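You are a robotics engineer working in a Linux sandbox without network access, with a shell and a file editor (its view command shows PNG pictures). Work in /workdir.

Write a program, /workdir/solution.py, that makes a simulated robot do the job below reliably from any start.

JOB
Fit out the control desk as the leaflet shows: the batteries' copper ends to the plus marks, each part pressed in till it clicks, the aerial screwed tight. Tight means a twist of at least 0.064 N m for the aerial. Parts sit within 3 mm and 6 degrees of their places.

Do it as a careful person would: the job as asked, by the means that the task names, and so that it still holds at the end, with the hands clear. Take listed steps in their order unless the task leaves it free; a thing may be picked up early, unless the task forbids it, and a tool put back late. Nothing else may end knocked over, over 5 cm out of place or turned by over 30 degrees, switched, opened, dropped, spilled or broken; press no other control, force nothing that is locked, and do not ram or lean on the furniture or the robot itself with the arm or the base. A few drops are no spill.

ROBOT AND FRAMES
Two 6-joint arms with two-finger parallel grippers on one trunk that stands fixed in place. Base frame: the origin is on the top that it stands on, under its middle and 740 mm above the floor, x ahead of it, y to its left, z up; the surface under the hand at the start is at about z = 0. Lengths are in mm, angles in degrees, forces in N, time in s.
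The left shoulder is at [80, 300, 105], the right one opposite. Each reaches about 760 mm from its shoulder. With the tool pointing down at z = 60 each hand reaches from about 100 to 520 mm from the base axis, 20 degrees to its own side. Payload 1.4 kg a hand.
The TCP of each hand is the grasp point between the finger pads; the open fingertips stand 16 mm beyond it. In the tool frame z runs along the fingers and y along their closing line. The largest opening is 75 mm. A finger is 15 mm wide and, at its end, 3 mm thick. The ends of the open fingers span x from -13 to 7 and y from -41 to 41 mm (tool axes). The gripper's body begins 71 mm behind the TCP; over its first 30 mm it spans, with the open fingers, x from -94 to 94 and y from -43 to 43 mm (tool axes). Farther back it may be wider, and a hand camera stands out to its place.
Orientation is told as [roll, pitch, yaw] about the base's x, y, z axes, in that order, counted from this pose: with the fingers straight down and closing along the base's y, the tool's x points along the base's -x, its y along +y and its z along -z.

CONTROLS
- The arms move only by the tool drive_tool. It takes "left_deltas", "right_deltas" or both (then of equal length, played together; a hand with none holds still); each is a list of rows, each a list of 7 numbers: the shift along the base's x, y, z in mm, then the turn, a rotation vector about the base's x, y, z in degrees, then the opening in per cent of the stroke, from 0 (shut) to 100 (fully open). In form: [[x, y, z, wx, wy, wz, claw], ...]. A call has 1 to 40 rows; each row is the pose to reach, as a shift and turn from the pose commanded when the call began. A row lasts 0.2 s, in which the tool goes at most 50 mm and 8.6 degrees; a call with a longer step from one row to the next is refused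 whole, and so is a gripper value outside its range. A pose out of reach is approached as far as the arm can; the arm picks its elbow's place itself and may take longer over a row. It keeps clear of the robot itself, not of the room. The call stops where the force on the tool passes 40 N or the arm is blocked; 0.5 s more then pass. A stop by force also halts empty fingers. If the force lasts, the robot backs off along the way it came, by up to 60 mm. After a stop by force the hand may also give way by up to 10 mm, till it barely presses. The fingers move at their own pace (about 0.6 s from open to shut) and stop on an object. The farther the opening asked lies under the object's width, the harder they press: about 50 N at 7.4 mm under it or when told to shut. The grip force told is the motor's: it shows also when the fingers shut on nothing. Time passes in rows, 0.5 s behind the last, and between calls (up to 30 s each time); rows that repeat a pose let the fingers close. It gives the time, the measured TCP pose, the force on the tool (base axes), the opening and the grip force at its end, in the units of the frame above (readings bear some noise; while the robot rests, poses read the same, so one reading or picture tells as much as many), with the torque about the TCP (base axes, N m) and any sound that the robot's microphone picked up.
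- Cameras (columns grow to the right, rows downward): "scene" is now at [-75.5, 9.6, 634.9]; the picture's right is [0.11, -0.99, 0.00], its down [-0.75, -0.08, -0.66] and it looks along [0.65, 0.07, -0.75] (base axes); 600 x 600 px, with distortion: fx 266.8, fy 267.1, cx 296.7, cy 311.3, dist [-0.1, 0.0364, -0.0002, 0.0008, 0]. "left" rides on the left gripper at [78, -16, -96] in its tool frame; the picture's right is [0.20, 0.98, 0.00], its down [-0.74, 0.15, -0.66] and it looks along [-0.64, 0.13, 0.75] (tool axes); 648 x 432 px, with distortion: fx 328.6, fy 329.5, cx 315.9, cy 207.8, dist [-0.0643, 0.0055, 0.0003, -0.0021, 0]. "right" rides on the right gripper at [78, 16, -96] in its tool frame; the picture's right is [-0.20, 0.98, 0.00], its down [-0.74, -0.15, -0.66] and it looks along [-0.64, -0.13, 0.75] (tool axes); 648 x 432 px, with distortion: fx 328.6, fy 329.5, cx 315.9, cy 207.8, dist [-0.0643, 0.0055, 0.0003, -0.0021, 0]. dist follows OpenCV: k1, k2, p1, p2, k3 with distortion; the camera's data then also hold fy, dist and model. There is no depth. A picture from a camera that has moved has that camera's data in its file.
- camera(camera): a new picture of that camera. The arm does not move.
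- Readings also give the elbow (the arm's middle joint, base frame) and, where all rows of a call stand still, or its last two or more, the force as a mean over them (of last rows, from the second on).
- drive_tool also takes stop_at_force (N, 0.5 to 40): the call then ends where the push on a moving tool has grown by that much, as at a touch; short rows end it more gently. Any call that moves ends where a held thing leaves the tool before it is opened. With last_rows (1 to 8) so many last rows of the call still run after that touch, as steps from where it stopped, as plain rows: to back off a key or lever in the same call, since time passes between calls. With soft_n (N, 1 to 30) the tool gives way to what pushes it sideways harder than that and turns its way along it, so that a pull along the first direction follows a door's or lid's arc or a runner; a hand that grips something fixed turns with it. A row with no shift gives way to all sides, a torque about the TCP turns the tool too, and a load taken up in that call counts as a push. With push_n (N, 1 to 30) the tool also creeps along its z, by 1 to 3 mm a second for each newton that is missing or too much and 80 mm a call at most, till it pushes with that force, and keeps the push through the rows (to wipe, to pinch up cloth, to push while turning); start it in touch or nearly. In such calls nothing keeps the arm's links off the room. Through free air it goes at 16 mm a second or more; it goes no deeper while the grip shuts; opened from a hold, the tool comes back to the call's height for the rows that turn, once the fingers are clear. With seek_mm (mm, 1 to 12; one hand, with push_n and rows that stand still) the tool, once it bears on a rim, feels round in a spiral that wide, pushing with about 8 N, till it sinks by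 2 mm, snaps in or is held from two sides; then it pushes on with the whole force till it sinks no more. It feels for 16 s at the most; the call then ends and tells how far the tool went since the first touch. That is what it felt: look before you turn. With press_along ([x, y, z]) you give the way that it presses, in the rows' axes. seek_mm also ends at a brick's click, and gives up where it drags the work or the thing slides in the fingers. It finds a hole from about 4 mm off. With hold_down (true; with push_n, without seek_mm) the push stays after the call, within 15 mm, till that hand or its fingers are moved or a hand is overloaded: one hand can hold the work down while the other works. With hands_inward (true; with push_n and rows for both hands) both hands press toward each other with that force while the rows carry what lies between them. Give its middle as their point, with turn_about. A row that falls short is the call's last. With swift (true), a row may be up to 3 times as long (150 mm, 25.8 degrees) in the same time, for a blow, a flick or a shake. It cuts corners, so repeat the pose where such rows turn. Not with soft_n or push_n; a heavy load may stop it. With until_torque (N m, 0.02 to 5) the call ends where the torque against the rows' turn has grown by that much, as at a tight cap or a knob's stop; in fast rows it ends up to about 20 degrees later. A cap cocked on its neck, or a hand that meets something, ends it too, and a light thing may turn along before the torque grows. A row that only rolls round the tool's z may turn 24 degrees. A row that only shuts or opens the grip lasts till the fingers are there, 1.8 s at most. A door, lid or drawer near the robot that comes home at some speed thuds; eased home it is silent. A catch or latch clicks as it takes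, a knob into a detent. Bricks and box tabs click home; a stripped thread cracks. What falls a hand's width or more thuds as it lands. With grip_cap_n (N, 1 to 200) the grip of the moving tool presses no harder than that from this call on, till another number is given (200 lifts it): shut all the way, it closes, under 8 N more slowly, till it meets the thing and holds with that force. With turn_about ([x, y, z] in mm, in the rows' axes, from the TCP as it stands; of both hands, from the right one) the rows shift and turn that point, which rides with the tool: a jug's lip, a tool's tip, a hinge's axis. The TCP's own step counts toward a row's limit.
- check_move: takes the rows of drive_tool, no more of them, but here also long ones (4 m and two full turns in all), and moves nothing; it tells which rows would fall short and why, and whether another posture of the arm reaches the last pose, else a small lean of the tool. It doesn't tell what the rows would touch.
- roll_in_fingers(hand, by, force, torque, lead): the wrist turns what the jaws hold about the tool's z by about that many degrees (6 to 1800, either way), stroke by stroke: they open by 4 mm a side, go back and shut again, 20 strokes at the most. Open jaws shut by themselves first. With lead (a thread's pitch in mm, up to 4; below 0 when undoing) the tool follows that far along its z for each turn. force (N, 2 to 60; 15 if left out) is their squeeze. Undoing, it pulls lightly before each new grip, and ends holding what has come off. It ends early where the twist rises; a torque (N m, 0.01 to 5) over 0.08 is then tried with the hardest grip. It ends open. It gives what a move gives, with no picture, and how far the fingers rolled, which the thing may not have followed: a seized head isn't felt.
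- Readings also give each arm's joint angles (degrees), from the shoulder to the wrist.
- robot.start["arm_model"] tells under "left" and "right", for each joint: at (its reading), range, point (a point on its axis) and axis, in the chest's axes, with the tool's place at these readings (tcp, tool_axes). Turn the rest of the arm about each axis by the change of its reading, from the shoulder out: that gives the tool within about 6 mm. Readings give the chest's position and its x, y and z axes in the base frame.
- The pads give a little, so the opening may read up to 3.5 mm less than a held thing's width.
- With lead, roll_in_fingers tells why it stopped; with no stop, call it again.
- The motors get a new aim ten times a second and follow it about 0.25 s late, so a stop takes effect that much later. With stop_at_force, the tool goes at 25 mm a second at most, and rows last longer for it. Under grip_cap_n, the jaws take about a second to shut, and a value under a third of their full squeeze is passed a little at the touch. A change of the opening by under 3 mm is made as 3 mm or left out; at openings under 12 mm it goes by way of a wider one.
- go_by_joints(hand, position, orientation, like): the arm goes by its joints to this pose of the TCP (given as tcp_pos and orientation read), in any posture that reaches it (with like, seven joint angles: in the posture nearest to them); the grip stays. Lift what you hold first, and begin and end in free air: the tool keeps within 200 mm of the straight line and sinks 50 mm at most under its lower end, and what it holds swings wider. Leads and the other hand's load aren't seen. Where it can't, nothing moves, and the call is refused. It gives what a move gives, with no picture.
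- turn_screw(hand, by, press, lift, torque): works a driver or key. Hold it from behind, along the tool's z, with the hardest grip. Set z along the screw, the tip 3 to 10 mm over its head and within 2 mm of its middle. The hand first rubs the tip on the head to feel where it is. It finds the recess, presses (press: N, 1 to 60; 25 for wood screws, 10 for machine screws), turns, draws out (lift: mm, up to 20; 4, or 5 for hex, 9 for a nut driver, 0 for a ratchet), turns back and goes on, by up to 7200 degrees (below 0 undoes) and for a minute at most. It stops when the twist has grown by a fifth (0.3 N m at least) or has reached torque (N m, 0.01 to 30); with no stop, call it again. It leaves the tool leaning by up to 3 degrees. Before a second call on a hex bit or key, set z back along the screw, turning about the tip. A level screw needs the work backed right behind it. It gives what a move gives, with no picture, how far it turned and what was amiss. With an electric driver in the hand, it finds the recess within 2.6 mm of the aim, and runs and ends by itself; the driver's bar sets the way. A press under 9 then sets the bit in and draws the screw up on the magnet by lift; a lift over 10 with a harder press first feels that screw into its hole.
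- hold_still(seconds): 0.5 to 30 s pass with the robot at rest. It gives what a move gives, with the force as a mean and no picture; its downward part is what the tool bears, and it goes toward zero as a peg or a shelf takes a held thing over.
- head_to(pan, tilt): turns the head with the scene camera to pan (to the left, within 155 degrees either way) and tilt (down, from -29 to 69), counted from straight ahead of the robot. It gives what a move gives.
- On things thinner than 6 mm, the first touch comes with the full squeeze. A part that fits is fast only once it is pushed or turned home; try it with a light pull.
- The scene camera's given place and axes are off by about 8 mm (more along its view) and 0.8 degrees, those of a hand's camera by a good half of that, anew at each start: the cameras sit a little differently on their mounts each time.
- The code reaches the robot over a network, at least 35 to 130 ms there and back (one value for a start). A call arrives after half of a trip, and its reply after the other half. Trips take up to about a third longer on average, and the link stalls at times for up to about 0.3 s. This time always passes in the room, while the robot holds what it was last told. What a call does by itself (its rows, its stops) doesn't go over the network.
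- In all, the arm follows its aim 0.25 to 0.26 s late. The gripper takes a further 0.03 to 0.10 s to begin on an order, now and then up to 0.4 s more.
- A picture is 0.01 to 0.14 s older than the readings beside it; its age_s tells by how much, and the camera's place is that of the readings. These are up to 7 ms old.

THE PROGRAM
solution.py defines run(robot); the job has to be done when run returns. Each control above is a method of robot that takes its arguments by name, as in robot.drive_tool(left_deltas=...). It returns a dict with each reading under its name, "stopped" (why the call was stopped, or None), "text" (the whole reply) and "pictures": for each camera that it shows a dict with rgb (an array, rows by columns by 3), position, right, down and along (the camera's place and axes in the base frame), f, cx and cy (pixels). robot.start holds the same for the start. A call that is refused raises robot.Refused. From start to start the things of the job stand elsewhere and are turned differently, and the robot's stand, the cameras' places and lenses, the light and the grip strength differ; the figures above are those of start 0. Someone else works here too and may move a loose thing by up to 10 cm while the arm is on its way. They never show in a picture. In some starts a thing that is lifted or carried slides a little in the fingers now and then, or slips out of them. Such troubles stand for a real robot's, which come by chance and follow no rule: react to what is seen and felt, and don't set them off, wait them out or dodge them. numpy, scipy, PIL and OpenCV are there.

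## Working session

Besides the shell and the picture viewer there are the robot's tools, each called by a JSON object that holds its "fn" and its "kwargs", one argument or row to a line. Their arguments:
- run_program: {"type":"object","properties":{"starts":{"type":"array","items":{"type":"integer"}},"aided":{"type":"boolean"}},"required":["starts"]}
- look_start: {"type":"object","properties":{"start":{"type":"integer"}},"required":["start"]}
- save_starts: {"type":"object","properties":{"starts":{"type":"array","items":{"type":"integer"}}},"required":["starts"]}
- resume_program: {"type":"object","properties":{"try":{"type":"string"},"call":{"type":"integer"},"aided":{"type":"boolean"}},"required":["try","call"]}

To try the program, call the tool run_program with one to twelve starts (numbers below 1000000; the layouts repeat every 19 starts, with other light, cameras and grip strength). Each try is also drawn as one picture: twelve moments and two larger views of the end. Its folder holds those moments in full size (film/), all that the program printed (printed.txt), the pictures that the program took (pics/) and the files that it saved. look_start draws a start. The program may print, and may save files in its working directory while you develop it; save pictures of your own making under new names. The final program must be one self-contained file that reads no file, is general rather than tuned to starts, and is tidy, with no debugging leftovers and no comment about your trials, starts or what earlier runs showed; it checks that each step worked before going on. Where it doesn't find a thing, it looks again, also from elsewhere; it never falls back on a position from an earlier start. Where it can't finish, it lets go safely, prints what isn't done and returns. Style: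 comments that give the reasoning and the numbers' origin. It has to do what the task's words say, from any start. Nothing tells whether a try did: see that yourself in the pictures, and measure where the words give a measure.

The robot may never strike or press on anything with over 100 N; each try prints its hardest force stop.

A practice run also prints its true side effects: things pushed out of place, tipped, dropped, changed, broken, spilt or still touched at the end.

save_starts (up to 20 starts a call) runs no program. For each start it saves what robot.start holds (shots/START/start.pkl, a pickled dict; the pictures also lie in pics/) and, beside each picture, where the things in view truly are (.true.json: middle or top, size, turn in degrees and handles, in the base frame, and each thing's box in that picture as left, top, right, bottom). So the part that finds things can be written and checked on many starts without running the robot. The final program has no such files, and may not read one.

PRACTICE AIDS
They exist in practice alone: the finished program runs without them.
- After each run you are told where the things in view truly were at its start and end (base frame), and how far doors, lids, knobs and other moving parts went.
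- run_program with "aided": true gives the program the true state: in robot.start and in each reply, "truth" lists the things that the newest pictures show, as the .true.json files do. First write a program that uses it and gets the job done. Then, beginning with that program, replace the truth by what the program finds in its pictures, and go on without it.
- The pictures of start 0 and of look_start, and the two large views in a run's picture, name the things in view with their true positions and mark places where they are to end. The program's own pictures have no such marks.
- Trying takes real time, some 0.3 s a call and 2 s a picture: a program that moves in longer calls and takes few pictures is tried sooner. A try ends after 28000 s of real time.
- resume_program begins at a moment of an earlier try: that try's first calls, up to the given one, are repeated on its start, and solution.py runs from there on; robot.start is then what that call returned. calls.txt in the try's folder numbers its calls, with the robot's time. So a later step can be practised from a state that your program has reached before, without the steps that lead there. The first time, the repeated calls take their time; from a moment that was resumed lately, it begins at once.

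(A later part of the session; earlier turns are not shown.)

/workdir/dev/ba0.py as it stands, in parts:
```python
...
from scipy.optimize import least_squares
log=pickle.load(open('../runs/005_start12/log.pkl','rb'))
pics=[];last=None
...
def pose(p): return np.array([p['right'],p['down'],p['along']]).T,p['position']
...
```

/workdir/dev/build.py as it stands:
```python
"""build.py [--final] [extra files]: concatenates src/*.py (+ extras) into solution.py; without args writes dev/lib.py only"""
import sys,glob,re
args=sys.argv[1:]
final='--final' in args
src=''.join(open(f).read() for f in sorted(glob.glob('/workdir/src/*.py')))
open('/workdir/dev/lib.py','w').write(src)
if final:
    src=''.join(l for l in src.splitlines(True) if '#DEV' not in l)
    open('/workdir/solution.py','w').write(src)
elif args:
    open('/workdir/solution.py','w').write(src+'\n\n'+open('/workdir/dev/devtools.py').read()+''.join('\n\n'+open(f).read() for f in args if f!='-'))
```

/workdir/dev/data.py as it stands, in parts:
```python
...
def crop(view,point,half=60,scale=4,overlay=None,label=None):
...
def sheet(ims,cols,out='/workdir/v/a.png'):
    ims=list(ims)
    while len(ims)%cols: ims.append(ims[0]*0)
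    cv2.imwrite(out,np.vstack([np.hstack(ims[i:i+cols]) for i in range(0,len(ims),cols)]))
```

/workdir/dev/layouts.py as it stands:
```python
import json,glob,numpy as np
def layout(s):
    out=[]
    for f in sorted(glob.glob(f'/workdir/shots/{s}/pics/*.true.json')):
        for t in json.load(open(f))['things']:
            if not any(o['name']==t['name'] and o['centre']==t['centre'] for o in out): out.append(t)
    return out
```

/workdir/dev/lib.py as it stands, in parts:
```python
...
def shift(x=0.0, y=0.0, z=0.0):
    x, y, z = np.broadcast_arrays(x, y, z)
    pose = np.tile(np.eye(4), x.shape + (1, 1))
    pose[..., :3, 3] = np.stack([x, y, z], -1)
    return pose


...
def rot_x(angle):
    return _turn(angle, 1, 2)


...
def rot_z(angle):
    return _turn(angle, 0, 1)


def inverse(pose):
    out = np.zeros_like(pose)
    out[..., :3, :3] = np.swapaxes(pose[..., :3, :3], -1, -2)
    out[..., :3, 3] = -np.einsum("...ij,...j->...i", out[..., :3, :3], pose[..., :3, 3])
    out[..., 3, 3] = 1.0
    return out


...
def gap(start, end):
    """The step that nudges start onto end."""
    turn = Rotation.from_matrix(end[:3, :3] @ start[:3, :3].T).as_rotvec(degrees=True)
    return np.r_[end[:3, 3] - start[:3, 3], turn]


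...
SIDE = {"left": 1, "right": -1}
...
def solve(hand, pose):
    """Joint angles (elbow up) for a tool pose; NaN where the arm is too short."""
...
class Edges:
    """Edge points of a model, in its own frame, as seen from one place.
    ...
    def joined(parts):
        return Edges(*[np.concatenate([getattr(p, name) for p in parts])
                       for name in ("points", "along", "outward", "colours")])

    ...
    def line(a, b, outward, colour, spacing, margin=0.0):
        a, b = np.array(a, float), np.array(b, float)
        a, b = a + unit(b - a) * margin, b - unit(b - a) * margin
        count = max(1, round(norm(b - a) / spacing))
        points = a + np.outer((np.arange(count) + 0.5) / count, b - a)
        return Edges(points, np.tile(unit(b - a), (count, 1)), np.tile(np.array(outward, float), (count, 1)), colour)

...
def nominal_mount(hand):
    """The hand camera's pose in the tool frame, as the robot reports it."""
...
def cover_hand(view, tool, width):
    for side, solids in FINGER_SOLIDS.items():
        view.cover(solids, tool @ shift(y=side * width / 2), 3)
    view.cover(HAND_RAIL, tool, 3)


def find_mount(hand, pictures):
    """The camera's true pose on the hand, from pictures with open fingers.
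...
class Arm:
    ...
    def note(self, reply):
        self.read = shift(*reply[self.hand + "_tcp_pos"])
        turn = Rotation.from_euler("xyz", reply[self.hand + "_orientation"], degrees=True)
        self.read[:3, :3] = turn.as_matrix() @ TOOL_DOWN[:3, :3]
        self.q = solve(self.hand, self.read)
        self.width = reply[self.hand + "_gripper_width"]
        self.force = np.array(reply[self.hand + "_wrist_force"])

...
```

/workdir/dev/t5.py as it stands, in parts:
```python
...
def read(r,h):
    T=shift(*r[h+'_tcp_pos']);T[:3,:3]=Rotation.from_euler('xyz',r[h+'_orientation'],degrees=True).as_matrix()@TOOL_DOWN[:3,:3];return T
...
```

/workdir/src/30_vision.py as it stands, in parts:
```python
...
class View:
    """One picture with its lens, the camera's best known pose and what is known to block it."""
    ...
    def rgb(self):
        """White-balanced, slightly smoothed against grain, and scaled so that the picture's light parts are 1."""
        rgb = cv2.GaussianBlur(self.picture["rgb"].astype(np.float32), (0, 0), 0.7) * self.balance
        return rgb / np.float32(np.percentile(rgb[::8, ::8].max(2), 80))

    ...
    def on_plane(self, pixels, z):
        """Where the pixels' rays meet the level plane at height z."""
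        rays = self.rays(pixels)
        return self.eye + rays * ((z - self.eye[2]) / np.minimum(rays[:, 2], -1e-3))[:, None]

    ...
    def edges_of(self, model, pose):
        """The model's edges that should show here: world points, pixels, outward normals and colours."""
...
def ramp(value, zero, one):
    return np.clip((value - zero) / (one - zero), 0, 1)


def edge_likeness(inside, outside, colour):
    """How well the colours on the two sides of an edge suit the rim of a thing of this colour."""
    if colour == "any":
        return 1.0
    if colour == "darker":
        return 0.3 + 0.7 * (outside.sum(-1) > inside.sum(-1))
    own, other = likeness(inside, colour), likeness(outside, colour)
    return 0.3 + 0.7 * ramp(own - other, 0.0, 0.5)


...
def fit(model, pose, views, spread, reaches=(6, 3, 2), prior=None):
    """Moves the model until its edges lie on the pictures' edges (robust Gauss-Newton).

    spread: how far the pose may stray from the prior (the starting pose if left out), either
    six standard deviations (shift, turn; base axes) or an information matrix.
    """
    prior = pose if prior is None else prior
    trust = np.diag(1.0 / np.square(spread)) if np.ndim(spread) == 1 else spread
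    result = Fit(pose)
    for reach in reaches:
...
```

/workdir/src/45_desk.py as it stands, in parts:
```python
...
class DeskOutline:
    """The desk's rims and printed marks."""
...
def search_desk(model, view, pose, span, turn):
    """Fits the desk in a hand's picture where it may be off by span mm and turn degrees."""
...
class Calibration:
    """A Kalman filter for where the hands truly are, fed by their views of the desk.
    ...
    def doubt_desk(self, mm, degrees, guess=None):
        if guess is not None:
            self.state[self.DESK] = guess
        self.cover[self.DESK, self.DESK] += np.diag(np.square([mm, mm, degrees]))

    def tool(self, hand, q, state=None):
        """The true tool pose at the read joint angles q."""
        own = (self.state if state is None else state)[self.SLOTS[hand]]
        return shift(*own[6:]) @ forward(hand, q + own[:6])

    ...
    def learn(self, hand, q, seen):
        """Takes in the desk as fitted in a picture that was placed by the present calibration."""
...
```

View /workdir/v/a.png

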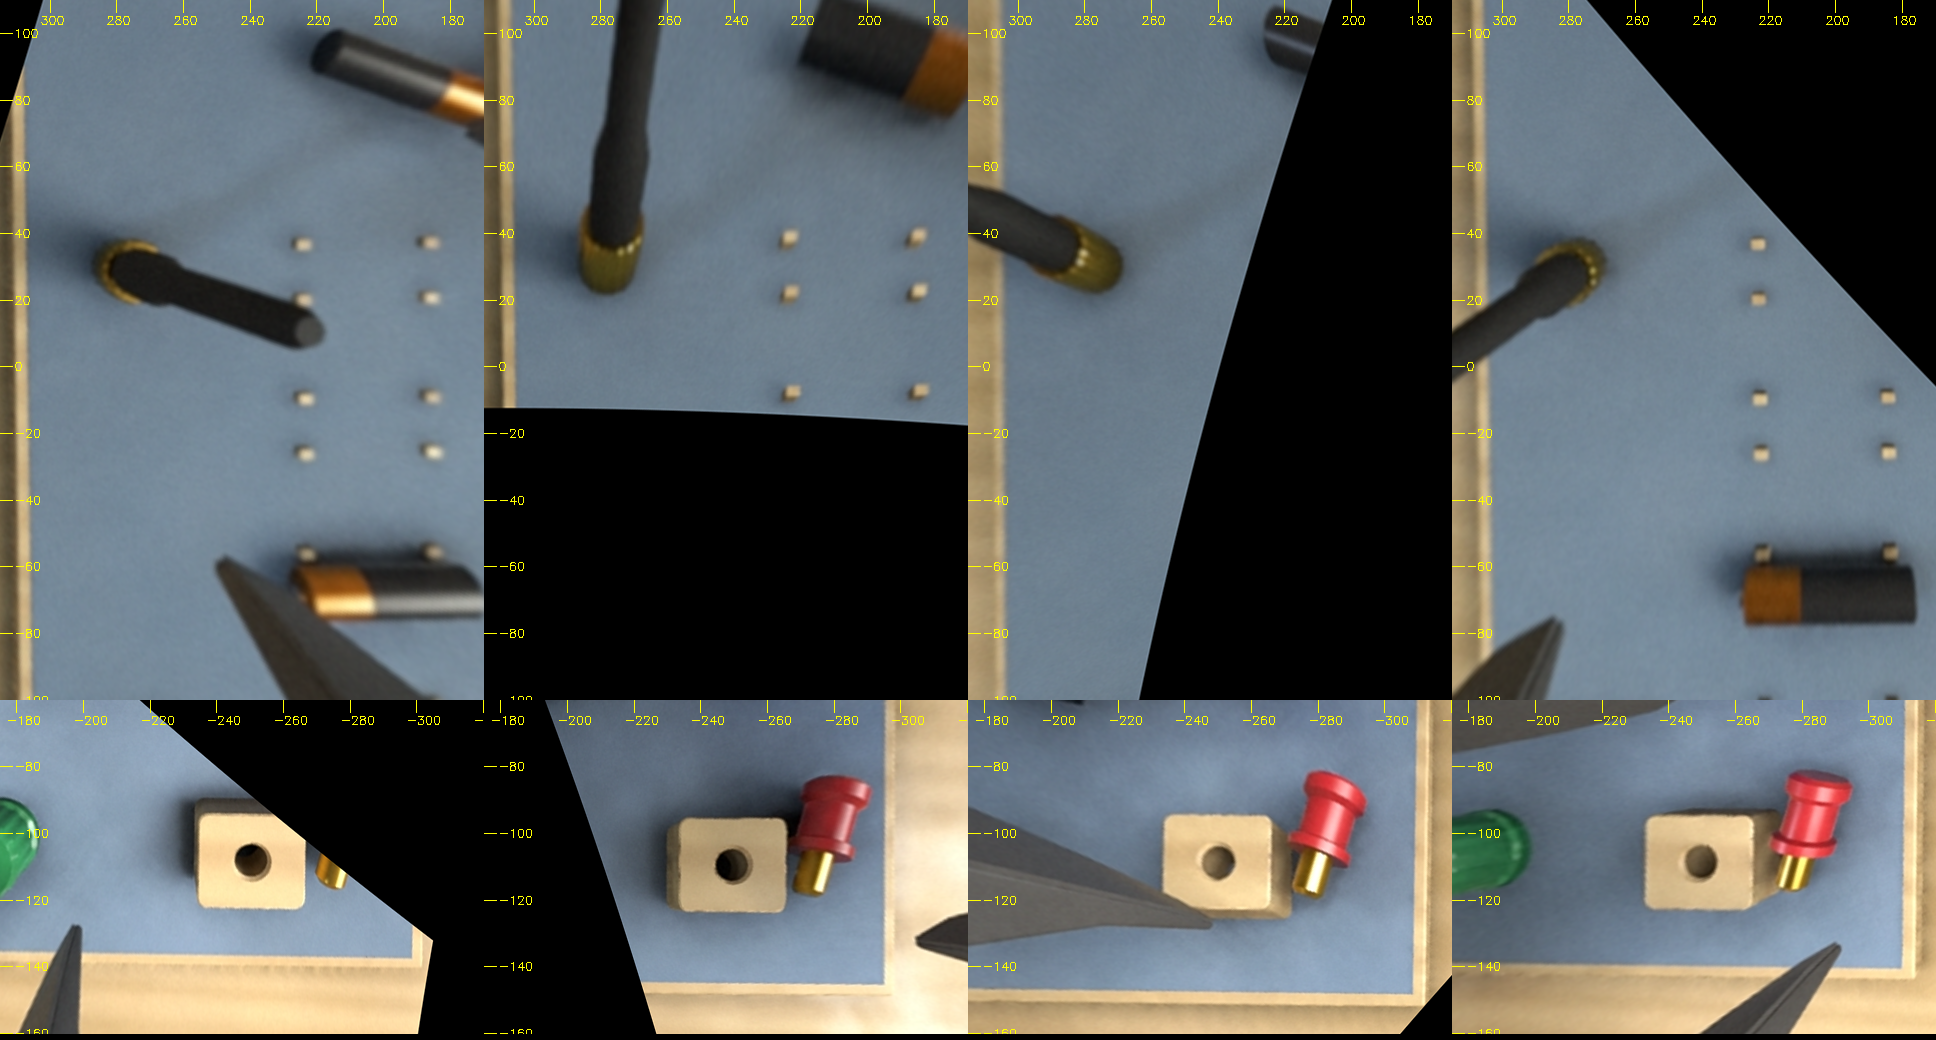

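```bash
cd /workdir && cat > src/25_colours.py <<'E'


# ---------------------------------------------------------------------------
# Colours, after a white balance on the desk's top. Hue is what glints and shadows
# change least, so most colours are a band of hue and a least saturation.
# ---------------------------------------------------------------------------

COLOURS = {  # middle hue, half width, saturation from which it begins to count, and counts fully
    "copper": (27, 9, 0.42, 0.58), "orange": (20, 10, 0.30, 0.48), "gold": (46, 9, 0.36, 0.48),
    "red": (356, 13, 0.25, 0.45), "green": (135, 35, 0.18, 0.35), "blue": (222, 18, 0.36, 0.50),
    "mat": (213, 25, 0.10, 0.18)}


def neutralising(pixels):
    """The gains that make these pixels' middle colour grey."""
    logs = np.log(pixels.reshape(-1, 3) + 4.0)
    return np.exp(np.median(logs[:, 1:2] - logs, 0))


def likeness(rgb, colour):
    """0..1: how much white-balanced pixels look like one of the things' colours."""
    hsv = cv2.cvtColor(np.ascontiguousarray(rgb, np.float32).reshape(1, -1, 3), cv2.COLOR_RGB2HSV)
    hue, saturation, value = np.moveaxis(hsv.reshape(rgb.shape), -1, 0)
    if colour == "dark":
        return ramp(value, 0.52, 0.30) * ramp(saturation, 0.50, 0.30)
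    if colour == "pale":
        return ramp(saturation, 0.24, 0.14) * ramp(value, 0.45, 0.6)
    if colour == "slate":  # the cover: the mat's hue at about half its saturation, or a glint
        return ramp(saturation, 0.28, 0.20) * ramp(rgb[..., 2] - rgb[..., 0], -0.03, 0.03) * ramp(value, 0.25, 0.40)
    middle, half, faint, full = COLOURS[colour]
    return ramp(abs((hue - middle + 180) % 360 - 180), half + 5, half - 2) * ramp(saturation, faint, full) * ramp(value, 0.06, 0.14)
E
python3 - <<'E'
s=open('/workdir/src/30_vision.py').read()
s=s.replace('''    if colour == "any":
        return 1.0
    if colour == "darker":
        return 0.3 + 0.7 * (outside.sum(-1) > inside.sum(-1))
''','''    if colour in ("any", "slate"):
        return 1.0
    if colour == "darker":
        return 0.3 + 0.7 * (outside.sum(-1) > inside.sum(-1))
    if colour == "dark":
        return 0.3 + 0.7 * (outside.max(-1) > inside.max(-1)) * ramp(inside.max(-1), 0.8, 0.45)
''')
open('/workdir/src/30_vision.py','w').write(s)
E
python3 dev/build.py; cd dev; cat > t10.py <<'E'
from data import *
from layouts import *
log=pickle.load(open('../runs/005_start12/log.pkl','rb'))
s=log[0][2];p=s['pictures']['scene']
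C=Calibration();C.doubt_desk(.1,.1,[330,40,-90]);M={h:find_mount(h,[s['pictures'][h]])[0] for h in SIDE}
P=[];last=s
for name,k,r in log[1:]:
    if name!='camera': last=r;continue
    h=k['camera'];P.append((h,r['pictures'][h],last[h+'_gripper_width']))
def view(h,pic,w):
    v=View(pic);q=solve(h,v.told@inverse(nominal_mount(h)));T=C.tool(h,q);v.pose=T@M[h];cover_hand(v,T,w);return v,q
n={'left':0,'right':0}
for i in[9,10,11,12,13,14,15,16,17,27,28,29]:
    h=P[i][0];v,q=view(*P[i]);f=search_desk(DeskOutline(),v,C.desk,*((36,7.5) if n[h]==0 else (9,2.5)));n[h]+=1
    if f.share>.7: C.learn(h,q,f)
V=[view(*P[i])[0] for i in(0,1,2,3,4,5,6,7,8,9,10,11,12,19,20)]
class L:
    def __init__(s,w,l):
        s.e=Edges.joined([Edges.line((-w,0,0),(w,0,0),(0,0,-1),'any',6,4),Edges.line((-w,0,l),(w,0,l),(0,0,1),'any',6,4)]+[Edges.line((k*w,0,0),(k*w,0,l),(k,0,0),'any',6,4) for k in(-1,1)])
    def edges(s,eye): return s.e
F=shift(592,96,0)@rot_z(-88)@shift(y=-96.5)
for a in(12,16,20,24,28):
    m=L(210,265/np.cos(np.radians(a)));f=fit(m,F@rot_x(-a),V,[5,5,3,3,3,2],(20,14,10,6,4,3));print(a,round(f.share,2),gap(F,f.pose))
    if a==12 or f.share>b[0].share: b=f,m
f,m=b
sheet([crop(v,v.on_plane([[324,216]],-1e4)[0] if 0 else v.eye+v.pose[:3,2]*100,320,0.5,[(v.edges_of(m,f.pose)[1],(0,0,255))]) for v in V[:12]],6)
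E
python3 t10.py
```

```text
12 0.34 [11.4 -6.2 -7.1  0.5 10.9  2.2]
16 0.35 [ 7.5 -0.5 -4.2 -1.2 19.7  0.3]
20 0.28 [-5.3 -1.   6.3 -2.1 26.9 -1.4]
24 0.38 [ 1.5  1.7  0.8 -1.1 29.3  1.1]
28 0.44 [-0.   6.1  1.7 -2.1 30.3 -0.8]
```

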